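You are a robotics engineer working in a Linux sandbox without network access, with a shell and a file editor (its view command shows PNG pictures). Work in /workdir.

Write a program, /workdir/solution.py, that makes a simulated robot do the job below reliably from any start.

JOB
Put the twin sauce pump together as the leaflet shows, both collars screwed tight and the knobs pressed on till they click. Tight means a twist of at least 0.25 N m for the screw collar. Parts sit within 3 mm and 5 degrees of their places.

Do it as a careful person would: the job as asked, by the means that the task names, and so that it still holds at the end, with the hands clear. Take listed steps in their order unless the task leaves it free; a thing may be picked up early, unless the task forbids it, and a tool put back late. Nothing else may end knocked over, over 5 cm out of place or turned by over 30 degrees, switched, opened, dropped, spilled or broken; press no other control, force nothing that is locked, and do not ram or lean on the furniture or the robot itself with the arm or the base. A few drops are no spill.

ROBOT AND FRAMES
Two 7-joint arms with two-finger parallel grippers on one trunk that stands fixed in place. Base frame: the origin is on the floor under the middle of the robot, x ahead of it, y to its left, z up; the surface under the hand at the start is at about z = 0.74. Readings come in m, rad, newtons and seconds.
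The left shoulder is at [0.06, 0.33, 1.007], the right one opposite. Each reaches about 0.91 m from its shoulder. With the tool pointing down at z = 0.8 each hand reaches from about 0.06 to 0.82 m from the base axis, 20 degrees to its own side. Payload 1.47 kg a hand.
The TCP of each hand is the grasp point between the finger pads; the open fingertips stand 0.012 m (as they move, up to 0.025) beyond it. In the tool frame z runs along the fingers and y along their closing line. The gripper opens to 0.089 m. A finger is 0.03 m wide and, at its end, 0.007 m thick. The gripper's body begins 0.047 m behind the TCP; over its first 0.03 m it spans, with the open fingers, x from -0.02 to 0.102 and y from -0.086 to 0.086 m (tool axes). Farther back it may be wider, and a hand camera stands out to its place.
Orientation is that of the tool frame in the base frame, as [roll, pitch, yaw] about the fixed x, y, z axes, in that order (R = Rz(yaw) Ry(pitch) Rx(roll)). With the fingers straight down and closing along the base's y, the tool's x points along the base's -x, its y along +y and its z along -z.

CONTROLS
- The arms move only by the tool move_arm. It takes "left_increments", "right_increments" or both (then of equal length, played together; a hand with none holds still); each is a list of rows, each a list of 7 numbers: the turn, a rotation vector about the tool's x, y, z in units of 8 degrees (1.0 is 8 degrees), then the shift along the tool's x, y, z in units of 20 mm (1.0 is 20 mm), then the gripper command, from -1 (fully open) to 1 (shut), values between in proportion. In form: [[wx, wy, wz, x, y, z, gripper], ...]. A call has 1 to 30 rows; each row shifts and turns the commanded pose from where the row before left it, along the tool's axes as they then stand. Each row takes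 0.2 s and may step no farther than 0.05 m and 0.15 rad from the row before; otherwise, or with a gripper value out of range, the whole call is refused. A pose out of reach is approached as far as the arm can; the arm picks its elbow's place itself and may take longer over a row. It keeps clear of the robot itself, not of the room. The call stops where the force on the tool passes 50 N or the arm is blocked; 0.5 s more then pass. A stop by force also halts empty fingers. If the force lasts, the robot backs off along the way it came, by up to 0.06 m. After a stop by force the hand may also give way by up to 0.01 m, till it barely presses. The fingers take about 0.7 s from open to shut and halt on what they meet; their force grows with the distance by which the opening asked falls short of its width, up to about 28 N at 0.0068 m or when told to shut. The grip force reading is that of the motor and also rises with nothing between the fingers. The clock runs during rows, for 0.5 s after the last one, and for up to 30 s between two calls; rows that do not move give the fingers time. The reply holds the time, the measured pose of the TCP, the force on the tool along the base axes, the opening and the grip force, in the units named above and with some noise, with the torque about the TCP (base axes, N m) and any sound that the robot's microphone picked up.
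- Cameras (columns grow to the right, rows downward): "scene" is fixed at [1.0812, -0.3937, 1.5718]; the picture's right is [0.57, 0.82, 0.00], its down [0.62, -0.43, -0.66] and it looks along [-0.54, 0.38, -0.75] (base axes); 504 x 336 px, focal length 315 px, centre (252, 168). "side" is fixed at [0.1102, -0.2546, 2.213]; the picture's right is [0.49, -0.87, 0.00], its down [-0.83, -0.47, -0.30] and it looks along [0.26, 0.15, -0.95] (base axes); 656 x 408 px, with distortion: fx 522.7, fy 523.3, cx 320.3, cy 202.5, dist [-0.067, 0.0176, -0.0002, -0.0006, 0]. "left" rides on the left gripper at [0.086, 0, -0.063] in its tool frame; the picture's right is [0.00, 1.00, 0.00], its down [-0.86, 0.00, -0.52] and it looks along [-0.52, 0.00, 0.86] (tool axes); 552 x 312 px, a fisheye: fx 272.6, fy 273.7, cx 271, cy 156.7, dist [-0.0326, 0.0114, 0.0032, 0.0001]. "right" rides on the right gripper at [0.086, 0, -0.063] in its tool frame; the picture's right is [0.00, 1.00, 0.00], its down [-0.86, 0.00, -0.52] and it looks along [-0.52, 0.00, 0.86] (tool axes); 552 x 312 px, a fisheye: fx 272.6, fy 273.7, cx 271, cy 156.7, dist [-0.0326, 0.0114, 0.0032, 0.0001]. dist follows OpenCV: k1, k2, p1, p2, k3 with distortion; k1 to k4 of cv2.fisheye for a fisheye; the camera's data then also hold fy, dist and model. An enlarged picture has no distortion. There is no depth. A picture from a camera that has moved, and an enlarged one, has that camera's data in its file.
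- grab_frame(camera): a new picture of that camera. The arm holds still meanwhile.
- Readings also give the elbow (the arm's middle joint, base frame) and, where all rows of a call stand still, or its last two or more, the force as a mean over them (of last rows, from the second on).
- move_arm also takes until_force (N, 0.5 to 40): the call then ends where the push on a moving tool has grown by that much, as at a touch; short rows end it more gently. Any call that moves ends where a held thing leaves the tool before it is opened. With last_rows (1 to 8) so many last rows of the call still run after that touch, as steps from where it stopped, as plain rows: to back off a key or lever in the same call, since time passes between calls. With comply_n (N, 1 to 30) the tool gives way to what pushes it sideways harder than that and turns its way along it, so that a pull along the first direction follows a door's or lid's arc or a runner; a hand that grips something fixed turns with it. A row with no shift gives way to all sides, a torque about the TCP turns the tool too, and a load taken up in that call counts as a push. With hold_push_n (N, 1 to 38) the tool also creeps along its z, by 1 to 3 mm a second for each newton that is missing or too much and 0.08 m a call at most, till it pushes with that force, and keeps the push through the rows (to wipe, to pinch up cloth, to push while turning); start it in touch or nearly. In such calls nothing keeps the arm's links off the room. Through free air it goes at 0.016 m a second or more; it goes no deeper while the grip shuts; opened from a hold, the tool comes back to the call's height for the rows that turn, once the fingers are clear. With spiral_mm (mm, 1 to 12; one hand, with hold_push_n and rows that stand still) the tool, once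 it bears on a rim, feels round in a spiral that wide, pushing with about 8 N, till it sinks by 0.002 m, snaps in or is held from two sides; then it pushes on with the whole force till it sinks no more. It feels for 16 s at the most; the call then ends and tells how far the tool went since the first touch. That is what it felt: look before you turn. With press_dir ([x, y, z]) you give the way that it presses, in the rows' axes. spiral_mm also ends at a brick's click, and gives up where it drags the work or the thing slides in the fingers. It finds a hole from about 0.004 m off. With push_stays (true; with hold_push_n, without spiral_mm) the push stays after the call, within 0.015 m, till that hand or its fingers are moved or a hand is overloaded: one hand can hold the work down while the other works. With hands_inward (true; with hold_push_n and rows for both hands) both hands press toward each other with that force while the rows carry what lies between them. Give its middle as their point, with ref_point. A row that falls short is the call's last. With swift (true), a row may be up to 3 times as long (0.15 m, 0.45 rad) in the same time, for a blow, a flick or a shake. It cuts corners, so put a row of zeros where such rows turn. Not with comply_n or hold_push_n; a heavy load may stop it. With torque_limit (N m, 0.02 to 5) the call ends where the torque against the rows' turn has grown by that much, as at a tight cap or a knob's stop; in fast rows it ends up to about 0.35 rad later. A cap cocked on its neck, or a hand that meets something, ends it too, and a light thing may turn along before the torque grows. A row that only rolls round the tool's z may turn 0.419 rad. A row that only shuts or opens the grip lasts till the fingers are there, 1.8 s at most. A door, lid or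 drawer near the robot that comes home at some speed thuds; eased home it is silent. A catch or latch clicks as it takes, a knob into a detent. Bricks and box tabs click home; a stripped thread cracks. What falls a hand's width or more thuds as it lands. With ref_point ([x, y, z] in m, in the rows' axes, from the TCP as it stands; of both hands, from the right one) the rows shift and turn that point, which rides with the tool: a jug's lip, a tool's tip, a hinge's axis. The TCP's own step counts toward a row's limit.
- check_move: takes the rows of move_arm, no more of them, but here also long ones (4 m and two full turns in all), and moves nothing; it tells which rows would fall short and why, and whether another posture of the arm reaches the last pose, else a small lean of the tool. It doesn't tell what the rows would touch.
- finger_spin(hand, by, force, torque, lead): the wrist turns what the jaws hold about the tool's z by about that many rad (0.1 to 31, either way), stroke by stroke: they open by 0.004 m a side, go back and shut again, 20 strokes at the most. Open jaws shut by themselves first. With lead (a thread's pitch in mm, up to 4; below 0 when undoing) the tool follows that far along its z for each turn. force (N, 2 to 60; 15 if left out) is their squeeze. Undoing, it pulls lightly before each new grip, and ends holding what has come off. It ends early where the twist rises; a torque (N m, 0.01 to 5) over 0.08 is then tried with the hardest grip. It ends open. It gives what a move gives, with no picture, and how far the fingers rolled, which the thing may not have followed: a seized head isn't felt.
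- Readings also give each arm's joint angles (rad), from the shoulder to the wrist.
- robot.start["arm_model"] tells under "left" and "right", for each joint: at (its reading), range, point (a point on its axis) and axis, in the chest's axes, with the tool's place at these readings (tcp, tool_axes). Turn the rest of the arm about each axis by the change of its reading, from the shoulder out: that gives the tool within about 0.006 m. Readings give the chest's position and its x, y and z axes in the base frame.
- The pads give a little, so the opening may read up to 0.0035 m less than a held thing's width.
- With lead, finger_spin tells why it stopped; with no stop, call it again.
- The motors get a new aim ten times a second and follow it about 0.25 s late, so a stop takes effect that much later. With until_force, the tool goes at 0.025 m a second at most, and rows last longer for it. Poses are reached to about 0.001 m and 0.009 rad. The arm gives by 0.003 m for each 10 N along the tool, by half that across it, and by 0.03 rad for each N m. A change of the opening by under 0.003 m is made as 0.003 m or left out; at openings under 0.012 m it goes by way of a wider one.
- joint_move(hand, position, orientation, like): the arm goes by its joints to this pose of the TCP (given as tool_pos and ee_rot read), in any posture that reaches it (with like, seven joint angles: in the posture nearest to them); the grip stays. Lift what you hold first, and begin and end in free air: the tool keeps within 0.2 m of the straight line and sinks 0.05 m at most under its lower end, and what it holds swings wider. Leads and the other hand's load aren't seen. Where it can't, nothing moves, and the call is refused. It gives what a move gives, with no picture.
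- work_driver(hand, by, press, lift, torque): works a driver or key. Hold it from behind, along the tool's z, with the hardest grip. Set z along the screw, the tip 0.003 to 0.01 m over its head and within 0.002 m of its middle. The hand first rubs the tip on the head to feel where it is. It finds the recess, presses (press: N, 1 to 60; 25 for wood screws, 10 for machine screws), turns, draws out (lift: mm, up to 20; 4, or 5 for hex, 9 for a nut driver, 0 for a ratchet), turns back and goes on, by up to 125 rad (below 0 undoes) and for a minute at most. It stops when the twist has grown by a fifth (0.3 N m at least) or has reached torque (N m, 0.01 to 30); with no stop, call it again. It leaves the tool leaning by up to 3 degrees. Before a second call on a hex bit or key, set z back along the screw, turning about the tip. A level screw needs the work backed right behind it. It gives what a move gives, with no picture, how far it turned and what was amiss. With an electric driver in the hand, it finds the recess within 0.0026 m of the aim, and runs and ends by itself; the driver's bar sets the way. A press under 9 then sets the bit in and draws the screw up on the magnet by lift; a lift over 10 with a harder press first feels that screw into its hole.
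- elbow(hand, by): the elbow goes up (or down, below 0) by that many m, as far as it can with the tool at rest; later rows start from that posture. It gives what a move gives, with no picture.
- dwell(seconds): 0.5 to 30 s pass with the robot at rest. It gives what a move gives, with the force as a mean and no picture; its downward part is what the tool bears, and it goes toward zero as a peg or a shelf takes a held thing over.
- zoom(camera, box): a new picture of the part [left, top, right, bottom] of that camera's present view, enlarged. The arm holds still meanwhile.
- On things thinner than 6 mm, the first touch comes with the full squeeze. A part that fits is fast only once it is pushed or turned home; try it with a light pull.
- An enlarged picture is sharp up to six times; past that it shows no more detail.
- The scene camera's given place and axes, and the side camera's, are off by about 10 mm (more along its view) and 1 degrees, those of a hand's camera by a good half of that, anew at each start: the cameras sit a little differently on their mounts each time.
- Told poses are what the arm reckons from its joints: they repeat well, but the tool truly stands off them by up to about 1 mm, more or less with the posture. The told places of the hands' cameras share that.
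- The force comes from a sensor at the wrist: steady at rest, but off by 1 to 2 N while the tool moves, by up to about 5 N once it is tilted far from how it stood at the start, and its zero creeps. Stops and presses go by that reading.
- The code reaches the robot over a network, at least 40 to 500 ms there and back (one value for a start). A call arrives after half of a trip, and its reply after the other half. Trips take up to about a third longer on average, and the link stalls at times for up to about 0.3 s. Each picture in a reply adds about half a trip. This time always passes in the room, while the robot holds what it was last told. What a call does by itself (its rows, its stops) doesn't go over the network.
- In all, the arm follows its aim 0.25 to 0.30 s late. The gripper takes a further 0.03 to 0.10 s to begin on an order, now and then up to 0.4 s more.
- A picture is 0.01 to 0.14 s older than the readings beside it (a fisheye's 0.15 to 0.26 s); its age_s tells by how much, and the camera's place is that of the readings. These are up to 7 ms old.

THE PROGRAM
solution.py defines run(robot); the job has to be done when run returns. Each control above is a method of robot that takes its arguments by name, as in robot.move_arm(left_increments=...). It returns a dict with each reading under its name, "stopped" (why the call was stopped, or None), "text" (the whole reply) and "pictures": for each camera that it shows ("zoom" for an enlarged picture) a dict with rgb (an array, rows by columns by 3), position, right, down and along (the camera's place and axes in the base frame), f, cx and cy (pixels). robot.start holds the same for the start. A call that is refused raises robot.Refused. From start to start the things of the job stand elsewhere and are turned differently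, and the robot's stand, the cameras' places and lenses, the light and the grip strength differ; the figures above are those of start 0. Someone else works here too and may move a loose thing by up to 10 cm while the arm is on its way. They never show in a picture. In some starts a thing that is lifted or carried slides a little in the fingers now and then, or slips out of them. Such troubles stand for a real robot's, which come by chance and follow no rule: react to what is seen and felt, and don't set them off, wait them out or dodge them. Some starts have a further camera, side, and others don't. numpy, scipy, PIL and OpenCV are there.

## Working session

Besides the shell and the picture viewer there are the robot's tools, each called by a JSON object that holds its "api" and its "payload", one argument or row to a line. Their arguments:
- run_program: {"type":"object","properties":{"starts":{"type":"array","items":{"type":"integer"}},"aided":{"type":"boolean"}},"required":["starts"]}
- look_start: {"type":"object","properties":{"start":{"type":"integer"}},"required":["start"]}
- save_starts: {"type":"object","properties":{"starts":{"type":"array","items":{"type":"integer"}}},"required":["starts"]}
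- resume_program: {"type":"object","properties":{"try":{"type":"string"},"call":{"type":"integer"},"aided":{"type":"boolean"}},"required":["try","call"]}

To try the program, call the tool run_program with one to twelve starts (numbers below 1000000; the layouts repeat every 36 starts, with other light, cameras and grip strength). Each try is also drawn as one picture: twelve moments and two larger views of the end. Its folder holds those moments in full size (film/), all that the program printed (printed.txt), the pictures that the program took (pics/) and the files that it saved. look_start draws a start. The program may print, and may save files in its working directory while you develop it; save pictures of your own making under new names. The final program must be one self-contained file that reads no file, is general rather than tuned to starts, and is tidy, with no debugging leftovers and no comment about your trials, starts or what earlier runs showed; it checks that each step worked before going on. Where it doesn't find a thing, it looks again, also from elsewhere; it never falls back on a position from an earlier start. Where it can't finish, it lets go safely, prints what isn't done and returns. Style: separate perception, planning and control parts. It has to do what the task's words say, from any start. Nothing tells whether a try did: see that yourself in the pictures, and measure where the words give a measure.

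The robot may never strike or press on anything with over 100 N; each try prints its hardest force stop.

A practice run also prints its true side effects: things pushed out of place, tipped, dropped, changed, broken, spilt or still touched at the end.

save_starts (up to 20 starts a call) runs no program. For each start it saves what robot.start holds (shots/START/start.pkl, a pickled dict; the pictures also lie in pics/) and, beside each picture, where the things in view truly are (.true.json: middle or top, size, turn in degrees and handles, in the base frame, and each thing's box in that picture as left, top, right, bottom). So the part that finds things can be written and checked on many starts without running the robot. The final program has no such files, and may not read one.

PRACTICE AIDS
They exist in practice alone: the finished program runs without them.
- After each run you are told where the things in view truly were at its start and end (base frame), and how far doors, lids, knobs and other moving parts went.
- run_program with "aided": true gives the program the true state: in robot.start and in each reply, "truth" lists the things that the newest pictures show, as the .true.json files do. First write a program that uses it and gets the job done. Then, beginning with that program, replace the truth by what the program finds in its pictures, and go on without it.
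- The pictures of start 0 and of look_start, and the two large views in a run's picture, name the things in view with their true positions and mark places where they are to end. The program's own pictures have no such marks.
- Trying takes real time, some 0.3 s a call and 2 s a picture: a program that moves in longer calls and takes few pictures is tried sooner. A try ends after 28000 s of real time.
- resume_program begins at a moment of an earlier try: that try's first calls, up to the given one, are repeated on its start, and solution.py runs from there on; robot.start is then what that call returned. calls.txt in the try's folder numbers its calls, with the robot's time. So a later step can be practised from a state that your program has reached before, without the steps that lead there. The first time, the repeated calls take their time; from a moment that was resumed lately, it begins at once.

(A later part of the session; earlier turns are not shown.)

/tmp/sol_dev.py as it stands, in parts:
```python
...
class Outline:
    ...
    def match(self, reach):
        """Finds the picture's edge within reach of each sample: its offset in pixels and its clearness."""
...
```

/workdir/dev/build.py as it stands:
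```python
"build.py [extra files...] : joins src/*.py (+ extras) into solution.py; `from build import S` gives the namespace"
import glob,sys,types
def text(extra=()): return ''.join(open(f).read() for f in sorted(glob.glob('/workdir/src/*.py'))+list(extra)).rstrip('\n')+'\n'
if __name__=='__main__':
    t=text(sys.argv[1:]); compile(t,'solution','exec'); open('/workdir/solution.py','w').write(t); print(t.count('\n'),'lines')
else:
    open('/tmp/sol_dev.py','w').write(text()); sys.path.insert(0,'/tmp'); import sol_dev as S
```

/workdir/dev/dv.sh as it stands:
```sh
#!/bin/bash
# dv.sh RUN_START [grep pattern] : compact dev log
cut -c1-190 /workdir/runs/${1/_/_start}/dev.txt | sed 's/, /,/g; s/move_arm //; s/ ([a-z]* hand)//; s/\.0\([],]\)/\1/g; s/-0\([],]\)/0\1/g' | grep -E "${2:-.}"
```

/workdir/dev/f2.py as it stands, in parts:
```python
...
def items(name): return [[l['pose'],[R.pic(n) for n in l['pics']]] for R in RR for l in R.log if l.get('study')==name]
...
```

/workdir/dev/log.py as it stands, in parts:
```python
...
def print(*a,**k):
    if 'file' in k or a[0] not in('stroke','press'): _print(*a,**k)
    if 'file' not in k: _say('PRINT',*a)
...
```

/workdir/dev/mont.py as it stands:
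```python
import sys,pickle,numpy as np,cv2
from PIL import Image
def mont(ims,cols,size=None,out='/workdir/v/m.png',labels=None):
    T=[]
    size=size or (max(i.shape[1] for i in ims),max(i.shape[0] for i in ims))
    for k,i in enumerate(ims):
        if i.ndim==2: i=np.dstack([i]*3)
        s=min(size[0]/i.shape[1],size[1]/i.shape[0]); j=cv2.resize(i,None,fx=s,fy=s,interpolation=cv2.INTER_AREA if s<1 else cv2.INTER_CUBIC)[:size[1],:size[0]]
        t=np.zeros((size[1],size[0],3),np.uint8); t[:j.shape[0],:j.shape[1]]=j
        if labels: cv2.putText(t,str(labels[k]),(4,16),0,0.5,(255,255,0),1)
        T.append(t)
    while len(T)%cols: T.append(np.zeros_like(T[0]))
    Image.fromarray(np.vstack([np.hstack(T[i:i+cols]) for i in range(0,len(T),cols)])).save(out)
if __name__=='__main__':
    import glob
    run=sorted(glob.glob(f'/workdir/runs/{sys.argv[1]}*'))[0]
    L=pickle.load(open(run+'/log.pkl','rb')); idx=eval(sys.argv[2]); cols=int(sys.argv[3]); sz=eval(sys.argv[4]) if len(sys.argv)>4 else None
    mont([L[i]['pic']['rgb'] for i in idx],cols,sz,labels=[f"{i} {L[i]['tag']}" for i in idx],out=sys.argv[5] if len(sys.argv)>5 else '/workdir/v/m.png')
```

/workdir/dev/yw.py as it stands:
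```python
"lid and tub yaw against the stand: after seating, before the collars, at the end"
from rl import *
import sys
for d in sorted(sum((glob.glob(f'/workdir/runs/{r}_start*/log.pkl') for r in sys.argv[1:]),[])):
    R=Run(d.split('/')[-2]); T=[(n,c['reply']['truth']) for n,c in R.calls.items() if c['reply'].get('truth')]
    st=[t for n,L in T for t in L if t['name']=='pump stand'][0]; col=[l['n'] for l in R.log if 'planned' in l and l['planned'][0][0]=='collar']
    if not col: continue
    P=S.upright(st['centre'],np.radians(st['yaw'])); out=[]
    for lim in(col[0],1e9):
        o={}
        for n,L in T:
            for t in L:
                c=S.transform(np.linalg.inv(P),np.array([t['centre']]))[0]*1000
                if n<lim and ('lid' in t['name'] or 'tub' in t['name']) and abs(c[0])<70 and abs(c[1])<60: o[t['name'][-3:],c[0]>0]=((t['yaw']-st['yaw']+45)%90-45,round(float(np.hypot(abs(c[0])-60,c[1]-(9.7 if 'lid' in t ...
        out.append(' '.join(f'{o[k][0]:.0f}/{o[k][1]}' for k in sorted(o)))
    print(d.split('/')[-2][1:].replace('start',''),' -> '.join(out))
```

```bash
cd /workdir/dev; export OMP_NUM_THREADS=1 OPENBLAS_NUM_THREADS=1; time python3 pl.py "sorted(D)" 2>&1 | cut -c1-110 | paste - - | cut -c1-200; python3 build.py log.py
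```

```text
0: (2s)	1: (2s)
2: (2s)	3: (2s)
4: (2s)	5: (2s)
6: (2s)	7: (2s)
8: (2s)	9: (2s)
10: (2s)	11: (2s)
12: (2s)	13: (2s)
14: (2s)	15: (2s)
16: (2s)	17: (2s)
18: (2s)	19: (2s)
20: (2s)	21: (2s)
22: (1s)	23: (2s)
24: (2s)	25: (2s)
26: (2s)	27: (1s)
28: (1s)	29: (1s)
30: SHIFT lid (1s)	31: (2s)
32: (2s)	33: (2s)
34: (2s)	35: (2s)
0 of 0	
2622 lines
real	5m27.135s
user	10m22.244s
sys	0m0.821s
```

{"api": "run_program", "payload": {
  "starts": [104,93,106,72,80,89,95,99,96,97,101,102],
  "aided": true
}}

```text
start 104: the program ran to its end; ended at 1162 s after 522 calls; force stops 0; side effects: none; picture: runs/030_start104/film.png
truly, at the start (base frame, m): pump stand middle [0.578, -0.062, 0.762], turned -92.0 degrees; drip tray middle [0.398, -0.061, 0.749], turned -77.0 degrees; red tub middle [0.655, -0.284, 0.787], turned 40.0 degrees; spout lid middle [0.694, 0.335, 0.756], turned 128.0 degrees; pump barrel middle [0.335, 0.177, 0.794], turned -97.0 degrees; valve ball middle [0.385, 0.111, 0.768], turned -90.0 degrees; spring middle [0.446, 0.371, 0.758], turned -39.0 degrees; plunger middle [0.551, 0.247, 0.777], turned -120.0 degrees; brown tub middle [0.7, 0.158, 0.787], turned -76.0 degrees; spout lid middle [0.619, -0.421, 0.756], turned 93.0 degrees; pump barrel middle [0.53, -0.529, 0.794], turned -30.0 degrees; valve ball middle [0.355, -0.265, 0.768], turned -80.0 degrees; spring middle [0.463, -0.366, 0.758], turned -170.0 degrees; plunger middle [0.429, -0.477, 0.777], turned 90.0 degrees; screw collar middle [0.465, 0.119, 0.748], turned 125.0 degrees; push knob middle [0.51, 0.372, 0.749], turned 10.0 degrees
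truly, at the end (base frame, m): pump stand middle [0.578, -0.062, 0.762], turned -92.0 degrees; drip tray middle [0.515, -0.059, 0.761], turned 88.0 degrees; red tub middle [0.624, -0.005, 0.799], turned 178.0 degrees; spout lid middle [0.591, -0.003, 0.857], turned -92.0 degrees; pump barrel middle [0.624, -0.004, 0.823], turned 149.0 degrees; valve ball middle [0.62, -0.122, 0.812], turned 85.0 degrees; spring middle [0.623, -0.005, 0.839], turned -123.0 degrees; plunger middle [0.623, -0.003, 0.894], turned 147.0 degrees; brown tub middle [0.62, -0.122, 0.799], turned 178.0 degrees; spout lid middle [0.587, -0.12, 0.857], turned -92.0 degrees; pump barrel middle [0.619, -0.122, 0.823], turned -72.0 degrees; valve ball middle [0.624, -0.004, 0.812], turned 89.0 degrees; spring middle [0.618, -0.122, 0.839], turned 133.0 degrees; plunger middle [0.618, -0.122, 0.894], turned 47.0 degrees; screw collar middle [0.619, -0.122, 0.871], turned -126.0 degrees; push knob middle [0.623, -0.003, 0.932], turned -11.0 degrees
A collar bears a twist of 0.36 N m.
A collar bears a twist of 0.30 N m.
The pump is put together.

start 93: the program ran to its end; ended at 1113 s after 509 calls; force stops 0; side effects: none; picture: runs/030_start93/film.png
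truly, at the start (base frame, m): pump stand middle [0.609, -0.078, 0.762], turned -93.0 degrees; drip tray middle [0.436, -0.096, 0.749], turned -78.0 degrees; red tub middle [0.67, -0.292, 0.787], turned -90.0 degrees; spout lid middle [0.648, 0.298, 0.756], turned -97.0 degrees; pump barrel middle [0.498, 0.223, 0.794], turned 109.0 degrees; valve ball middle [0.427, 0.069, 0.768], turned -87.0 degrees; spring middle [0.454, 0.283, 0.758], turned -123.0 degrees; plunger middle [0.648, 0.393, 0.777], turned -91.0 degrees; brown tub middle [0.641, 0.158, 0.787], turned 88.0 degrees; spout lid middle [0.85, -0.389, 0.756], turned 94.0 degrees; pump barrel middle [0.623, -0.386, 0.794], turned 95.0 degrees; valve ball middle [0.502, -0.314, 0.768], turned -106.0 degrees; spring middle [0.466, -0.258, 0.758], turned 34.0 degrees; plunger middle [0.757, -0.282, 0.777], turned 26.0 degrees; screw collar middle [0.535, 0.133, 0.748], turned 173.0 degrees; push knob middle [0.733, 0.112, 0.749], turned -109.0 degrees
truly, at the end (base frame, m): pump stand middle [0.609, -0.078, 0.762], turned -93.0 degrees; drip tray middle [0.546, -0.074, 0.761], turned 87.0 degrees; red tub middle [0.655, -0.02, 0.799], turned -94.0 degrees; spout lid middle [0.623, -0.017, 0.857], turned -93.0 degrees; pump barrel middle [0.656, -0.019, 0.823], turned 92.0 degrees; valve ball middle [0.647, -0.138, 0.812], turned 86.0 degrees; spring middle [0.656, -0.018, 0.839], turned 57.0 degrees; plunger middle [0.655, -0.019, 0.894], turned -154.0 degrees; brown tub middle [0.648, -0.138, 0.799], turned 177.0 degrees; spout lid middle [0.615, -0.137, 0.857], turned -94.0 degrees; pump barrel middle [0.647, -0.138, 0.823], turned 44.0 degrees; valve ball middle [0.656, -0.019, 0.812], turned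 -94.0 degrees; spring middle [0.647, -0.138, 0.839], turned -41.0 degrees; plunger middle [0.646, -0.138, 0.894], turned 64.0 degrees; screw collar middle [0.656, -0.019, 0.871], turned 131.0 degrees; push knob middle [0.655, -0.019, 0.932], turned 179.0 degrees
A collar bears a twist of 0.32 N m.
A collar bears a twist of 0.36 N m.
The pump is put together.

start 106: the program ran to its end; ended at 941 s after 504 calls; force stops 0; side effects: none; picture: runs/030_start106/film.png
truly, at the start (base frame, m): pump stand middle [0.605, -0.041, 0.762], turned -88.0 degrees; drip tray middle [0.449, -0.07, 0.749], turned -87.0 degrees; red tub middle [0.541, -0.347, 0.787], turned 176.0 degrees; spout lid middle [0.684, 0.389, 0.756], turned -121.0 degrees; pump barrel middle [0.448, 0.109, 0.794], turned 48.0 degrees; valve ball middle [0.425, 0.188, 0.768], turned -92.0 degrees; spring middle [0.531, 0.306, 0.758], turned 117.0 degrees; plunger middle [0.459, 0.454, 0.777], turned -9.0 degrees; brown tub middle [0.571, 0.217, 0.787], turned 168.0 degrees; spout lid middle [0.701, -0.477, 0.756], turned 52.0 degrees; pump barrel middle [0.444, -0.438, 0.794], turned -20.0 degrees; valve ball middle [0.435, -0.215, 0.768], turned -90.0 degrees; spring middle [0.619, -0.208, 0.758], turned 137.0 degrees; plunger middle [0.397, -0.291, 0.777], turned 83.0 degrees; screw collar middle [0.531, 0.415, 0.748], turned -95.0 degrees; push knob middle [0.74, 0.215, 0.749], turned -152.0 degrees
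truly, at the end (base frame, m): pump stand middle [0.605, -0.041, 0.762], turned -88.0 degrees; drip tray middle [0.541, -0.043, 0.761], turned 92.0 degrees; red tub middle [0.647, 0.019, 0.799], turned -178.0 degrees; spout lid middle [0.614, 0.019, 0.857], turned -90.0 degrees; pump barrel middle [0.646, 0.02, 0.823], turned -64.0 degrees; valve ball middle [0.646, 0.02, 0.812], turned -151.0 degrees; spring middle [0.645, 0.02, 0.839], turned 12.0 degrees; plunger middle [0.646, 0.02, 0.894], turned -107.0 degrees; brown tub middle [0.65, -0.1, 0.799], turned -179.0 degrees; spout lid middle [0.617, -0.1, 0.857], turned -89.0 degrees; pump barrel middle [0.649, -0.099, 0.823], turned -56.0 degrees; valve ball middle [0.649, -0.098, 0.812], turned -90.0 degrees; spring middle [0.649, -0.099, 0.839], turned 83.0 degrees; plunger middle [0.648, -0.099, 0.894], turned 14.0 degrees; screw collar middle [0.647, 0.019, 0.871], turned 145.0 degrees; push knob middle [0.646, 0.02, 0.932], turned 172.0 degrees
A collar bears a twist of 0.39 N m.
A collar bears a twist of 0.46 N m.
The pump is put together.

start 72: the program ran to its end; ended at 1015 s after 524 calls; force stops 0; side effects: none; picture: runs/030_start72/film.png
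truly, at the start (base frame, m): pump stand middle [0.576, -0.006, 0.762], turned -88.0 degrees; drip tray middle [0.377, 0.013, 0.749], turned -82.0 degrees; red tub middle [0.592, -0.203, 0.787], turned -93.0 degrees; spout lid middle [0.652, 0.418, 0.756], turned -174.0 degrees; pump barrel middle [0.507, 0.42, 0.794], turned 127.0 degrees; valve ball middle [0.385, 0.211, 0.768], turned -90.0 degrees; spring middle [0.379, 0.467, 0.758], turned -167.0 degrees; plunger middle [0.335, 0.274, 0.777], turned 161.0 degrees; brown tub middle [0.558, 0.19, 0.787], turned -74.0 degrees; spout lid middle [0.638, -0.309, 0.756], turned 89.0 degrees; pump barrel middle [0.754, -0.405, 0.794], turned -5.0 degrees; valve ball middle [0.385, -0.165, 0.768], turned -90.0 degrees; spring middle [0.344, -0.126, 0.758], turned -46.0 degrees; plunger middle [0.503, -0.386, 0.777], turned 109.0 degrees; screw collar middle [0.539, 0.287, 0.748], turned -9.0 degrees; push knob middle [0.471, 0.308, 0.749], turned 17.0 degrees
truly, at the end (base frame, m): pump stand middle [0.576, -0.006, 0.762], turned -88.0 degrees; drip tray middle [0.513, -0.008, 0.761], turned 92.0 degrees; red tub middle [0.617, 0.055, 0.799], turned -89.0 degrees; spout lid middle [0.585, 0.054, 0.857], turned -89.0 degrees; pump barrel middle [0.617, 0.055, 0.823], turned 51.0 degrees; valve ball middle [0.618, 0.055, 0.812], turned 91.0 degrees; spring middle [0.623, -0.065, 0.839], turned -173.0 degrees; plunger middle [0.617, 0.055, 0.894], turned 111.0 degrees; brown tub middle [0.622, -0.065, 0.799], turned 92.0 degrees; spout lid middle [0.59, -0.066, 0.857], turned -89.0 degrees; pump barrel middle [0.622, -0.065, 0.823], turned 91.0 degrees; valve ball middle [0.623, -0.065, 0.812], turned -78.0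 degrees; spring middle [0.617, 0.055, 0.839], turned -126.0 degrees; plunger middle [0.621, -0.065, 0.894], turned 58.0 degrees; screw collar middle [0.618, 0.055, 0.871], turned -67.0 degrees; push knob middle [0.617, 0.055, 0.932], turned -41.0 degrees
A collar bears a twist of 0.41 N m.
A collar bears a twist of 0.40 N m.
The pump is put together.

start 80: the program ran to its end; ended at 997 s after 503 calls; force stops 0; side effects: none; picture: runs/030_start80/film.png
truly, at the start (base frame, m): pump stand middle [0.543, -0.011, 0.762], turned -94.0 degrees; drip tray middle [0.364, -0.062, 0.749], turned 83.0 degrees; red tub middle [0.561, -0.404, 0.787], turned -165.0 degrees; spout lid middle [0.502, 0.359, 0.756], turned 152.0 degrees; pump barrel middle [0.669, 0.413, 0.794], turned 81.0 degrees; valve ball middle [0.385, 0.161, 0.768], turned -90.0 degrees; spring middle [0.351, 0.081, 0.758], turned 34.0 degrees; plunger middle [0.516, 0.159, 0.777], turned -24.0 degrees; brown tub middle [0.599, 0.207, 0.787], turned -94.0 degrees; spout lid middle [0.744, -0.387, 0.756], turned -12.0 degrees; pump barrel middle [0.593, -0.249, 0.794], turned -177.0 degrees; valve ball middle [0.385, -0.215, 0.768], turned -90.0 degrees; spring middle [0.444, -0.258, 0.758], turned -100.0 degrees; plunger middle [0.46, -0.213, 0.777], turned 138.0 degrees; screw collar middle [0.757, 0.27, 0.748], turned 178.0 degrees; push knob middle [0.372, 0.409, 0.749], turned 90.0 degrees
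truly, at the end (base frame, m): pump stand middle [0.543, -0.011, 0.762], turned -94.0 degrees; drip tray middle [0.479, -0.006, 0.761], turned -94.0 degrees; red tub middle [0.59, 0.046, 0.799], turned 86.0 degrees; spout lid middle [0.558, 0.049, 0.857], turned -95.0 degrees; pump barrel middle [0.591, 0.046, 0.823], turned 65.0 degrees; valve ball middle [0.592, 0.046, 0.812], turned 85.0 degrees; spring middle [0.581, -0.072, 0.839], turned -55.0 degrees; plunger middle [0.591, 0.047, 0.894], turned -78.0 degrees; brown tub middle [0.581, -0.073, 0.799], turned -95.0 degrees; spout lid middle [0.548, -0.071, 0.857], turned -94.0 degrees; pump barrel middle [0.581, -0.073, 0.823], turned 109.0 degrees; valve ball middle [0.582, -0.073, 0.812], turned -95.0 degrees; spring middle [0.591, 0.045, 0.839], turned -119.0 degrees; plunger middle [0.581, -0.073, 0.894], turned 52.0 degrees; screw collar middle [0.59, 0.046, 0.871], turned -166.0 degrees; push knob middle [0.591, 0.047, 0.932], turned -154.0 degrees
A collar bears a twist of 0.33 N m.
A collar bears a twist of 0.35 N m.
The pump is put together.

start 89: the program ran to its end; ended at 1189 s after 617 calls; force stops 0; side effects: none; picture: runs/030_start89/film.png
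truly, at the start (base frame, m): pump stand middle [0.597, -0.073, 0.762], turned -89.0 degrees; drip tray middle [0.408, -0.08, 0.749], turned -111.0 degrees; red tub middle [0.597, -0.306, 0.787], turned 95.0 degrees; spout lid middle [0.64, 0.344, 0.756], turned 65.0 degrees; pump barrel middle [0.483, 0.187, 0.794], turned 106.0 degrees; valve ball middle [0.385, 0.111, 0.768], turned -90.0 degrees; spring middle [0.33, 0.128, 0.758], turned 18.0 degrees; plunger middle [0.409, 0.385, 0.777], turned -169.0 degrees; brown tub middle [0.621, 0.133, 0.787], turned -23.0 degrees; spout lid middle [0.626, -0.48, 0.756], turned -70.0 degrees; pump barrel middle [0.333, -0.289, 0.794], turned 68.0 degrees; valve ball middle [0.405, -0.246, 0.768], turned -96.0 degrees; spring middle [0.479, -0.543, 0.758], turned 160.0 degrees; plunger middle [0.48, -0.248, 0.777], turned -127.0 degrees; screw collar middle [0.471, 0.109, 0.748], turned 19.0 degrees; push knob middle [0.732, 0.23, 0.749], turned 15.0 degrees
truly, at the end (base frame, m): pump stand middle [0.597, -0.073, 0.762], turned -89.0 degrees; drip tray middle [0.533, -0.074, 0.761], turned 91.0 degrees; red tub middle [0.639, -0.013, 0.799], turned 1.0 degrees; spout lid middle [0.607, -0.013, 0.857], turned -90.0 degrees; pump barrel middle [0.64, -0.133, 0.823], turned 91.0 degrees; valve ball middle [0.64, -0.013, 0.812], turned 99.0 degrees; spring middle [0.641, -0.134, 0.839], turned -96.0 degrees; plunger middle [0.64, -0.013, 0.894], turned 162.0 degrees; brown tub middle [0.641, -0.133, 0.799], turned 91.0 degrees; spout lid middle [0.608, -0.133, 0.857], turned -90.0 degrees; pump barrel middle [0.639, -0.013, 0.823], turned -18.0 degrees; valve ball middle [0.64, -0.133, 0.812], turned -88.0 degrees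; spring middle [0.64, -0.012, 0.839], turned 90.0 degrees; plunger middle [0.64, -0.133, 0.894], turned 165.0 degrees; screw collar middle [0.641, -0.133, 0.871], turned -80.0 degrees; push knob middle [0.64, -0.013, 0.932], turned -63.0 degrees
Trouble: the fingers do not hold the lid
Trouble: a free move was stopped: stopped (right hand): the held thing left the tool; the commanded pose is now the measured one
A collar bears a twist of 0.34 N m.
A collar bears a twist of 0.30 N m.
The pump is put together.

start 95: the program ran to its end; ended at 994 s after 503 calls; force stops 0; side effects: none; picture: runs/030_start95/film.png
truly, at the start (base frame, m): pump stand middle [0.569, -0.018, 0.762], turned -88.0 degrees; drip tray middle [0.384, -0.025, 0.749], turned -83.0 degrees; red tub middle [0.604, -0.263, 0.787], turned -89.0 degrees; spout lid middle [0.641, 0.397, 0.756], turned -54.0 degrees; pump barrel middle [0.435, 0.285, 0.794], turned 179.0 degrees; valve ball middle [0.363, 0.156, 0.768], turned -86.0 degrees; spring middle [0.345, 0.439, 0.758], turned 70.0 degrees; plunger middle [0.498, 0.285, 0.777], turned -11.0 degrees; brown tub middle [0.586, 0.186, 0.787], turned -127.0 degrees; spout lid middle [0.698, -0.407, 0.756], turned 98.0 degrees; pump barrel middle [0.36, -0.372, 0.794], turned 143.0 degrees; valve ball middle [0.434, -0.188, 0.768], turned -90.0 degrees; spring middle [0.529, -0.47, 0.758], turned -11.0 degrees; plunger middle [0.345, -0.256, 0.777], turned 60.0 degrees; screw collar middle [0.467, 0.206, 0.748], turned 11.0 degrees; push knob middle [0.459, 0.357, 0.749], turned -171.0 degrees
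truly, at the end (base frame, m): pump stand middle [0.569, -0.018, 0.762], turned -88.0 degrees; drip tray middle [0.506, -0.02, 0.761], turned 92.0 degrees; red tub middle [0.61, 0.043, 0.799], turned 0.0 degrees; spout lid middle [0.582, -0.077, 0.857], turned -89.0 degrees; pump barrel middle [0.611, 0.042, 0.823], turned 125.0 degrees; valve ball middle [0.611, 0.042, 0.812], turned 88.0 degrees; spring middle [0.611, 0.043, 0.839], turned -20.0 degrees; plunger middle [0.611, 0.042, 0.894], turned -61.0 degrees; brown tub middle [0.615, -0.077, 0.799], turned -88.0 degrees; spout lid middle [0.577, 0.042, 0.857], turned -89.0 degrees; pump barrel middle [0.616, -0.078, 0.823], turned 89.0 degrees; valve ball middle [0.616, -0.078, 0.812], turned -89.0 degrees; spring middle [0.616, -0.078, 0.839], turned -64.0 degrees; plunger middle [0.616, -0.077, 0.894], turned -13.0 degrees; screw collar middle [0.61, 0.042, 0.871], turned -37.0 degrees; push knob middle [0.611, 0.042, 0.932], turned 130.0 degrees
A collar bears a twist of 0.31 N m.
A collar bears a twist of 0.41 N m.
The pump is put together.

start 99: the program ran to its end; ended at 1029 s after 524 calls; force stops 0; side effects: none; picture: runs/030_start99/film.png
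truly, at the start (base frame, m): pump stand middle [0.626, -0.006, 0.762], turned 7.0 degrees; drip tray middle [0.424, -0.083, 0.749], turned -77.0 degrees; red tub middle [0.663, -0.286, 0.787], turned 34.0 degrees; spout lid middle [0.569, 0.368, 0.756], turned -173.0 degrees; pump barrel middle [0.41, 0.252, 0.794], turned 13.0 degrees; valve ball middle [0.448, 0.101, 0.768], turned -87.0 degrees; spring middle [0.473, 0.36, 0.758], turned -7.0 degrees; plunger middle [0.447, 0.403, 0.777], turned -137.0 degrees; brown tub middle [0.67, 0.223, 0.787], turned -9.0 degrees; spout lid middle [0.637, -0.422, 0.756], turned -90.0 degrees; pump barrel middle [0.497, -0.363, 0.794], turned -12.0 degrees; valve ball middle [0.47, -0.273, 0.768], turned -96.0 degrees; spring middle [0.668, -0.57, 0.758], turned 18.0 degrees; plunger middle [0.523, -0.529, 0.777], turned 137.0 degrees; screw collar middle [0.778, 0.257, 0.748], turned -98.0 degrees; push knob middle [0.54, 0.174, 0.749], turned 30.0 degrees
truly, at the end (base frame, m): pump stand middle [0.626, -0.006, 0.762], turned 7.0 degrees; drip tray middle [0.634, -0.069, 0.761], turned 6.0 degrees; red tub middle [0.562, 0.03, 0.799], turned 7.0 degrees; spout lid middle [0.684, 0.01, 0.857], turned 6.0 degrees; pump barrel middle [0.681, 0.042, 0.823], turned -83.0 degrees; valve ball middle [0.681, 0.042, 0.812], turned 26.0 degrees; spring middle [0.681, 0.042, 0.839], turned -95.0 degrees; plunger middle [0.68, 0.042, 0.894], turned -131.0 degrees; brown tub middle [0.681, 0.043, 0.799], turned -85.0 degrees; spout lid middle [0.565, -0.002, 0.857], turned 6.0 degrees; pump barrel middle [0.562, 0.031, 0.823], turned 23.0 degrees; valve ball middle [0.562, 0.032, 0.812], turned 6.0 degrees; spring middle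 [0.563, 0.031, 0.839], turned 82.0 degrees; plunger middle [0.561, 0.032, 0.894], turned -166.0 degrees; screw collar middle [0.681, 0.043, 0.871], turned -121.0 degrees; push knob middle [0.561, 0.032, 0.932], turned 85.0 degrees
A collar bears a twist of 0.29 N m.
A collar bears a twist of 0.46 N m.
The pump is put together.

start 96: the program ran to its end; ended at 972 s after 510 calls; force stops 0; side effects: none; picture: runs/030_start96/film.png
truly, at the start (base frame, m): pump stand middle [0.643, -0.037, 0.762], turned -89.0 degrees; drip tray middle [0.449, -0.073, 0.749], turned 95.0 degrees; red tub middle [0.7, -0.313, 0.787], turned 61.0 degrees; spout lid middle [0.639, 0.285, 0.756], turned -88.0 degrees; pump barrel middle [0.592, 0.385, 0.794], turned 102.0 degrees; valve ball middle [0.46, 0.125, 0.768], turned -81.0 degrees; spring middle [0.761, 0.3, 0.758], turned -67.0 degrees; plunger middle [0.459, 0.418, 0.777], turned -174.0 degrees; brown tub middle [0.667, 0.16, 0.787], turned 84.0 degrees; spout lid middle [0.744, -0.498, 0.756], turned -23.0 degrees; pump barrel middle [0.605, -0.258, 0.794], turned 176.0 degrees; valve ball middle [0.416, -0.288, 0.768], turned -87.0 degrees; spring middle [0.478, -0.317, 0.758], turned 159.0 degrees; plunger middle [0.493, -0.401, 0.777], turned 69.0 degrees; screw collar middle [0.568, 0.172, 0.748], turned 59.0 degrees; push knob middle [0.486, 0.342, 0.749], turned 178.0 degrees
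truly, at the end (base frame, m): pump stand middle [0.643, -0.037, 0.762], turned -89.0 degrees; drip tray middle [0.58, -0.038, 0.761], turned -90.0 degrees; red tub middle [0.685, 0.023, 0.799], turned 179.0 degrees; spout lid middle [0.651, 0.023, 0.857], turned -90.0 degrees; pump barrel middle [0.684, 0.023, 0.823], turned -23.0 degrees; valve ball middle [0.684, -0.097, 0.812], turned 90.0 degrees; spring middle [0.683, 0.023, 0.839], turned -125.0 degrees; plunger middle [0.683, 0.024, 0.894], turned 111.0 degrees; brown tub middle [0.686, -0.096, 0.799], turned -1.0 degrees; spout lid middle [0.653, -0.097, 0.857], turned -90.0 degrees; pump barrel middle [0.685, -0.097, 0.823], turned 68.0 degrees; valve ball middle [0.684, 0.023, 0.812], turned -51.0 degrees; spring middle [0.686, -0.096, 0.839], turned 99.0 degrees; plunger middle [0.684, -0.097, 0.894], turned 1.0 degrees; screw collar middle [0.684, 0.023, 0.871], turned -20.0 degrees; push knob middle [0.683, 0.024, 0.932], turned 90.0 degrees
A collar bears a twist of 0.38 N m.
A collar bears a twist of 0.42 N m.
The pump is put together.

start 97: the program ran to its end; ended at 956 s after 505 calls; force stops 0; side effects: none; picture: runs/030_start97/film.png
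truly, at the start (base frame, m): pump stand middle [0.516, -0.033, 0.762], turned -94.0 degrees; drip tray middle [0.329, -0.014, 0.749], turned 103.0 degrees; red tub middle [0.612, -0.261, 0.787], turned 92.0 degrees; spout lid middle [0.684, 0.355, 0.756], turned 15.0 degrees; pump barrel middle [0.286, 0.346, 0.794], turned -153.0 degrees; valve ball middle [0.335, 0.161, 0.768], turned -90.0 degrees; spring middle [0.507, 0.29, 0.758], turned 140.0 degrees; plunger middle [0.353, 0.408, 0.777], turned -92.0 degrees; brown tub middle [0.602, 0.177, 0.787], turned 24.0 degrees; spout lid middle [0.469, -0.446, 0.756], turned -118.0 degrees; pump barrel middle [0.322, -0.31, 0.799], turned -87.0 degrees; valve ball middle [0.312, -0.153, 0.768], turned -87.0 degrees; spring middle [0.693, -0.389, 0.758], turned -117.0 degrees; plunger middle [0.529, -0.213, 0.777], turned -46.0 degrees; screw collar middle [0.494, 0.155, 0.748], turned -69.0 degrees; push knob middle [0.414, 0.302, 0.749], turned -177.0 degrees
truly, at the end (base frame, m): pump stand middle [0.516, -0.033, 0.762], turned -94.0 degrees; drip tray middle [0.453, -0.028, 0.761], turned -94.0 degrees; red tub middle [0.563, 0.024, 0.799], turned -96.0 degrees; spout lid middle [0.521, -0.092, 0.857], turned -95.0 degrees; pump barrel middle [0.553, -0.095, 0.823], turned 63.0 degrees; valve ball middle [0.553, -0.095, 0.812], turned 90.0 degrees; spring middle [0.564, 0.023, 0.839], turned 84.0 degrees; plunger middle [0.553, -0.096, 0.894], turned -177.0 degrees; brown tub middle [0.554, -0.096, 0.799], turned 84.0 degrees; spout lid middle [0.53, 0.027, 0.857], turned -95.0 degrees; pump barrel middle [0.564, 0.024, 0.823], turned 118.0 degrees; valve ball middle [0.564, 0.023, 0.812], turned 85.0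 degrees; plunger middle [0.564, 0.025, 0.894], turned -121.0 degrees; screw collar middle [0.563, 0.024, 0.871], turned -124.0 degrees; push knob middle [0.564, 0.025, 0.932], turned 119.0 degrees; screw collar middle [0.554, -0.096, 0.871], turned -165.0 degrees
A collar bears a twist of 0.48 N m.
A collar bears a twist of 0.39 N m.
The pump is put together.

start 101: the program ran to its end; ended at 1155 s after 576 calls; force stops 0; side effects: none; picture: runs/030_start101/film.png
truly, at the start (base frame, m): pump stand middle [0.544, -0.04, 0.762], turned -94.0 degrees; drip tray middle [0.331, -0.028, 0.749], turned -86.0 degrees; red tub middle [0.562, -0.256, 0.787], turned -99.0 degrees; spout lid middle [0.569, 0.357, 0.756], turned 0.0 degrees; pump barrel middle [0.747, 0.264, 0.794], turned 120.0 degrees; valve ball middle [0.307, 0.127, 0.768], turned -91.0 degrees; spring middle [0.474, 0.432, 0.758], turned 21.0 degrees; plunger middle [0.444, 0.24, 0.777], turned 129.0 degrees; brown tub middle [0.583, 0.182, 0.787], turned 49.0 degrees; spout lid middle [0.508, -0.471, 0.756], turned -44.0 degrees; pump barrel middle [0.379, -0.44, 0.794], turned -142.0 degrees; valve ball middle [0.367, -0.166, 0.768], turned -91.0 degrees; spring middle [0.295, -0.199, 0.758], turned -46.0 degrees; plunger middle [0.483, -0.298, 0.777], turned -163.0 degrees; screw collar middle [0.428, 0.174, 0.748], turned -103.0 degrees; push knob middle [0.389, 0.34, 0.749], turned 152.0 degrees
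truly, at the end (base frame, m): pump stand middle [0.544, -0.04, 0.762], turned -94.0 degrees; drip tray middle [0.481, -0.034, 0.761], turned -94.0 degrees; red tub middle [0.592, 0.016, 0.799], turned -4.0 degrees; spout lid middle [0.55, -0.1, 0.857], turned -95.0 degrees; pump barrel middle [0.592, 0.017, 0.823], turned -165.0 degrees; valve ball middle [0.583, -0.103, 0.812], turned 163.0 degrees; spring middle [0.583, -0.103, 0.839], turned -2.0 degrees; plunger middle [0.591, 0.018, 0.894], turned 72.0 degrees; brown tub middle [0.583, -0.103, 0.799], turned 86.0 degrees; spout lid middle [0.56, 0.02, 0.857], turned -95.0 degrees; pump barrel middle [0.584, -0.103, 0.823], turned 172.0 degrees; valve ball middle [0.592, 0.017, 0.812], turned -96.0 degrees; spring middle [0.593, 0.017, 0.839], turned -131.0 degrees; plunger middle [0.583, -0.103, 0.894], turned 131.0 degrees; screw collar middle [0.592, 0.017, 0.871], turned 152.0 degrees; push knob middle [0.591, 0.018, 0.932], turned 87.0 degrees
Trouble: the drip tray does not lie in the fingers as it should
A collar bears a twist of 0.43 N m.
A collar bears a twist of 0.34 N m.
The pump is put together.

start 102: the program ran to its end; ended at 1018 s after 524 calls; force stops 0; side effects: none; picture: runs/030_start102/film.png
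truly, at the start (base frame, m): pump stand middle [0.597, 0.044, 0.762], turned -91.0 degrees; drip tray middle [0.427, 0.014, 0.749], turned -83.0 degrees; red tub middle [0.608, -0.165, 0.787], turned -68.0 degrees; spout lid middle [0.702, 0.456, 0.756], turned 59.0 degrees; pump barrel middle [0.563, 0.334, 0.794], turned -130.0 degrees; valve ball middle [0.441, 0.242, 0.768], turned -87.0 degrees; spring middle [0.375, 0.321, 0.758], turned 11.0 degrees; plunger middle [0.382, 0.156, 0.777], turned -163.0 degrees; brown tub middle [0.694, 0.301, 0.787], turned -2.0 degrees; spout lid middle [0.831, -0.371, 0.756], turned 53.0 degrees; pump barrel middle [0.475, -0.411, 0.794], turned 123.0 degrees; valve ball middle [0.435, -0.165, 0.768], turned -90.0 degrees; spring middle [0.679, -0.289, 0.758], turned 30.0 degrees; plunger middle [0.641, -0.415, 0.777], turned -138.0 degrees; screw collar middle [0.518, 0.226, 0.748], turned -160.0 degrees; push knob middle [0.605, 0.252, 0.749], turned -161.0 degrees
truly, at the end (base frame, m): pump stand middle [0.597, 0.044, 0.762], turned -91.0 degrees; drip tray middle [0.534, 0.045, 0.761], turned 89.0 degrees; red tub middle [0.641, 0.103, 0.799], turned 178.0 degrees; spout lid middle [0.609, 0.103, 0.857], turned -92.0 degrees; pump barrel middle [0.641, 0.102, 0.823], turned 165.0 degrees; valve ball middle [0.642, 0.102, 0.812], turned 88.0 degrees; spring middle [0.642, 0.101, 0.839], turned -69.0 degrees; plunger middle [0.64, 0.102, 0.894], turned 105.0 degrees; brown tub middle [0.639, -0.017, 0.799], turned -92.0 degrees; spout lid middle [0.607, -0.016, 0.857], turned -92.0 degrees; pump barrel middle [0.64, -0.017, 0.823], turned 67.0 degrees; valve ball middle [0.64, -0.016, 0.812], turned -92.0 degrees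; spring middle [0.639, -0.016, 0.839], turned -24.0 degrees; plunger middle [0.64, -0.017, 0.894], turned 166.0 degrees; screw collar middle [0.641, 0.102, 0.871], turned 139.0 degrees; push knob middle [0.64, 0.102, 0.932], turned 149.0 degrees
A collar bears a twist of 0.32 N m.
A collar bears a twist of 0.36 N m.
The pump is put together.
```

```bash
cd /workdir/dev; export OMP_NUM_THREADS=1 OPENBLAS_NUM_THREADS=1; ./dv.sh 030_101 | sed -n 3,26p; ./dv.sh 030_89 | grep -B7 -A9 "Trouble" | cut -c1-170; python3 yw.py 030 | tail -14
```

```text
[76] update leaflet[685,-28] red tub[564,-257] brown tub[584,182] rack[307,127] rack[369,-167] drip tray[332,-28] lid[534,-448] lid[570,390] barrel[748,264] barrel[381,-440] collar
[76] PLAN drip tray right w54 lean 0 cost 0.0/0.7 open 72/63 lift 0.14/0.14 clock 136.2
[79] confirm stand True d[0.1,0.2,0] r[0,0,0.2] sup 0.77
[83] confirm drip tray True d[-0.9,-0.4,0] r[0,0,-0.8] sup 0.93
[90] held NONE
[90] held drip tray d[0,0,0] r[0,0,0] sup 0.34
[90] PRINT Trouble: the drip tray does not lie in the fingers as it should
[93] held drip tray d[-0.1,0.2,-0.2] r[0,0.1,-0.1] sup 0.67
[96]    right STOP row 9: touch [] ([332,-28.1,768.9],[-0.2,-0.1,0.8],[-0.15,-0.02,-0.02],54.0)
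[111] update leaflet[685,-28] red tub[564,-257] brown tub[584,182] rack[307,127] rack[369,-167] lid[534,-448] lid[570,390] barrel[748,264] barrel[381,-440] collar[430,175] collar[4
[123] recognise drip tray True 4 [332.8,-27.3,7.8] t0 foot-1 from t0 sup 0.84 ev 361 err 2
[123] PLAN drip tray right w54 lean 0 cost 0.0/0.7 open 72/63 lift 0.14/0.14 clock 254.4
[126] confirm stand True d[-0.1,0,0] r[0,0,0] sup 0.89
[130] confirm drip tray True d[-0.7,-0.3,0] r[0,0,0] sup 0.97
[137] held drip tray d[-0.4,0.6,1.1] r[-0.1,-0.5,-0.2] sup 0.77
[140] insert True d[0.4,-0.1,-1.4] r[-0.5,0,0] F [-0.5,0.2,2.5] sway [0,0]
[143] seated drip tray 1 d[0.5,0.6,-0.8] r[0,0.1,-0.3] sup 1.00
[144] PLAN red tub right w3 lean 0 cost 0.0/0.0 open 21/21 lift 0.14/0.14 clock 322.6
[147] confirm stand True d[1,-0.6,0] r[0,0,0] sup 0.76
[151] confirm red tub True d[-1.5,-0.2,0] r[0,0,-0.1] sup 0.85
[158] held red tub d[0.1,0.6,0.7] r[-0.1,-0.1,-0.1] sup 0.76
[161]    right STOP row 7: touch [] ([590.2,-23.1,874.9],[0,0.2,0.4],[-0.05,-0.05,0.01],2.7)
[163]    right STOP row 18: touch [] ([588.9,-23.9,842.9],[0.1,0,0.2],[-0.02,0,-0.01],2.7)
[163] insert True d[-0.5,-0.7,-0.7] r[0,0,-0.1] F [0.1,0,0.2] sway [0,0]
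[160] seated brown tub 1 d[0.2,-0.2,-0.6] r[0.3,-0.2,-0.1] sup 0.76
[160] PLAN lid right w42 lean 0 cost 0.0/0.0 open 60/60 lift 0.14/0.05 clock 308.8
[163] confirm brown tub True d[0.1,-0.3,0] r[0,0,0] sup 0.62
[166]   TRUTH new spout lid [639,-476,757] -70.0 [88,154,33]
[167]   TRUTH new spout lid [663,-469,756] -68.0 [88,154,33]
[167] confirm lid True d[-0.8,-0.1,0] r[0,0,0] sup 0.78
[168]   TRUTH new spout lid [718,-453,756] -66.0 [88,154,33]
[172] PRINT Trouble: the fingers do not hold the lid
[185] update leaflet[739,-47] rack[405,-245] rack[385,111] lid[611,359] barrel[333,-289] barrel[482,187] collar[372,-490] collar[471,110] knob[472,-335] knob[732,231] bal
[197] recognise lid True 4 [747.7,-437.2,6.2] t0 foot-0 from t0 sup 0.74 ev 165 err 12
[197] PLAN lid right w42 lean 10 cost 0.0/0.0 open 60/60 lift 0.14/0.05 clock 376.4
[200] confirm brown tub True d[-0.2,0,0] r[0,0,0] sup 0.60
[204] confirm lid True d[0.5,-0.1,0] r[0,0,-0.2] sup 0.77
[211] held lid d[-0.7,0,-0.2] r[0.1,-0.4,0.4] sup 0.77
[214] insert True d[0.5,-0.1,-0.6] r[0.1,0.1,-0.1] F [0.5,-0.1,1.4] sway [0,0]
[217] seated lid 1 d[0.3,0,-1] r[0.2,0.6,0] sup 0.74
[217] PLAN lid left w42 lean 10 cost 0.2/0.0 open 60/60 lift 0.14/0.05 clock 436.6
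--
[341] insert True d[-0.1,-0.3,-0.5] r[-0.1,0.2,0.1] F [0.5,-0.5,-0.2] sway [0,0]
[346] inbarrel spring True
[346] PLAN spring right w21 lean 10 cost 0.0/0.0 open 39/39 lift 0.11/0.07 clock 646.6
[349] confirm barrel True d[-0.2,0,0] r[0,0,0] sup 0.92
[353] confirm spring True d[0.4,0.1,0] r[0,0,0] sup 0.84
[358]   TRUTH new spring [587,-232,760] -111.0 [22,21,36]
[358]    joint_move right STOP stopped: the held thing left the tool ['heard: thud,thud'] ([636.8,-322.7,938.8],[-1.9,2,-0.2],[-0.09,-0.25,-0.03],0.0)
[358] PRINT Trouble: a free move was stopped: stopped: the held thing left the tool; the commanded pose is now the measured one
[359]   TRUTH new spring [587,-222,750] -177.0 [22,21,36]
[373] update leaflet[739,-47] rack[405,-245] rack[385,111] collar[372,-490] collar[471,110] knob[472,-335] knob[732,231] plunger[480,-248] plunger[409,386] missing ['spri
[373] glimpses spring [587.2,-221.7,16.5] t78 foot2 sup 0.40; truth [[640,-133,99],[587,-222,10]]
[385] recognise spring True 4 [586.5,-221.7,9.9] t90 foot-0 from t78 sup 0.67 ev 289 err 0
[385] PLAN spring right w21 lean 0 cost 0.0/0.0 open 39/30 lift 0.11/0.00 left w21 lean 46 cost 0.0/0.0 open 30/39 lift 0.00/0.07 clock 721.3
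[389] confirm barrel True d[0.3,0.4,0] r[0,0,0] sup 0.85
[394] confirm spring True d[0.3,0.1,0] r[0,0,0] sup 0.82
[401] held spring d[2.6,0.5,-0.5] r[0,1.4,0.6] sup 0.73
[406] taken over F [0.4,0.5,1.3] [1.4,-0.3,-0.8] 21.2
30_101 0/1.4 0/2.6 0/0.3 0/0.6 -> -1/2.3 -1/0.7 0/1.5 0/0.6
30_102 1/1.5 0/2.3 1/0.4 0/1.3 -> -1/1.5 -1/1.4 -1/0.4 -1/0.4
30_104 0/1.4 1/2.4 0/0.5 0/1.5 -> 0/1.4 0/2.7 0/1.9 0/2.0
30_106 0/2.4 0/1.4 -1/1.5 0/0.6 -> -2/1.4 -1/0.7 0/2.0 -1/0.6
30_72 0/1.6 0/1.4 0/0.6 0/1.3 -> -1/1.4 -1/2.2 -1/0.6 0/1.3
30_80 1/0.8 0/1.6 1/0.8 0/0.6 -> -1/1.4 0/0.7 0/0.3 -1/0.9
30_89 1/1.2 0/0.3 1/0.4 0/1.1 -> -1/1.4 -1/0.3 0/0.8 0/0.8
30_93 0/1.6 2/1.7 0/1.3 1/0.5 -> 0/2.0 -1/1.5 -1/0.4 0/2.2
30_95 0/0.5 1/1.8 0/0.6 0/0.6 -> -1/0.5 -1/1.4 -2/0.6 0/1.3
30_96 0/2.4 0/1.1 0/1.5 0/1.1 -> -1/0.7 -1/0.8 -2/0.8 -2/0.8
30_97 0/2.1 -1/0.7 -1/1.2 -1/0.4 -> -1/0.8 -1/1.6 -2/0.3 -2/0.4
30_99 0/3.2 -1/1.0 0/1.2 0/1.0 -> -1/1.7 -1/1.0 0/1.2 -2/1.0
```

```bash
cd /workdir/dev; export OMP_NUM_THREADS=1 OPENBLAS_NUM_THREADS=1; python3 rl.py 030_start101 "[90,93,137]"; python3 - <<'E'
import glob,re,numpy as np,collections
D=collections.defaultdict(list)
for f in glob.glob('/workdir/runs/0[23][06789]_start*/dev.txt'):
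    for l in open(f):
        m=re.match(r'\[(\d+)\] (held|seated|confirm) ([a-z ]+?) (True|\d|d\[).*sup ([\d.]+)',l)
        if m: D[m[2],m[3]].append(float(m[5]))
for k,v in sorted(D.items()): print(k,len(v),np.sort(v)[:5],np.median(v))
E
```

```text
('confirm', 'ball') 120 [0.47 0.68 0.76 0.76 0.81] 0.93
('confirm', 'barrel') 526 [0.7  0.71 0.71 0.72 0.72] 0.92
('confirm', 'brown tub') 152 [0.49 0.5  0.51 0.51 0.52] 0.67
('confirm', 'collar') 117 [0.53 0.62 0.64 0.71 0.77] 0.85
('confirm', 'drip tray') 70 [0.66 0.69 0.84 0.85 0.9 ] 0.97
('confirm', 'knob') 125 [0.7  0.7  0.72 0.72 0.74] 0.82
('confirm', 'lid') 395 [0.51 0.52 0.52 0.54 0.55] 0.76
('confirm', 'plunger') 364 [0.45 0.48 0.49 0.57 0.58] 0.78
('confirm', 'red tub') 140 [0.38 0.5  0.52 0.52 0.53] 0.76
('confirm', 'spring') 145 [0.32 0.36 0.39 0.57 0.63] 0.83
('confirm', 'stand') 221 [0.67 0.7  0.72 0.74 0.75] 0.89
('held', 'ball') 120 [0.47 0.78 0.8  0.84 0.84] 1.0
('held', 'barrel') 127 [0.6  0.6  0.62 0.64 0.65] 0.9
('held', 'brown tub') 74 [0.03 0.12 0.52 0.54 0.56] 0.835
('held', 'collar') 110 [0.54 0.56 0.57 0.57 0.57] 0.775
('held', 'drip tray') 67 [0.34 0.57 0.66 0.67 0.67] 0.86
('held', 'knob') 110 [0.59 0.59 0.6  0.6  0.62] 0.84
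('held', 'lid') 137 [0.28 0.33 0.43 0.47 0.48] 0.74
('held', 'plunger') 117 [0.58 0.59 0.59 0.61 0.63] 0.78
('held', 'red tub') 67 [0.54 0.59 0.59 0.61 0.7 ] 0.8
('held', 'spring') 125 [0.46 0.49 0.58 0.58 0.59] 0.73
('seated', 'barrel') 123 [0.79 0.82 0.83 0.84 0.85] 0.96
('seated', 'brown tub') 63 [0.49 0.54 0.54 0.55 0.56] 0.72
('seated', 'collar') 112 [0.67 0.69 0.71 0.71 0.72] 0.83
('seated', 'drip tray') 65 [0.89 0.92 0.93 0.93 0.95] 1.0
('seated', 'knob') 110 [0.67 0.67 0.68 0.68 0.68] 0.78
('seated', 'lid') 125 [0.53 0.54 0.6  0.6  0.6 ] 0.71
('seated', 'plunger') 114 [0.57 0.57 0.58 0.6  0.6 ] 0.83
('seated', 'red tub') 64 [0.48 0.56 0.58 0.59 0.6 ] 0.73
```

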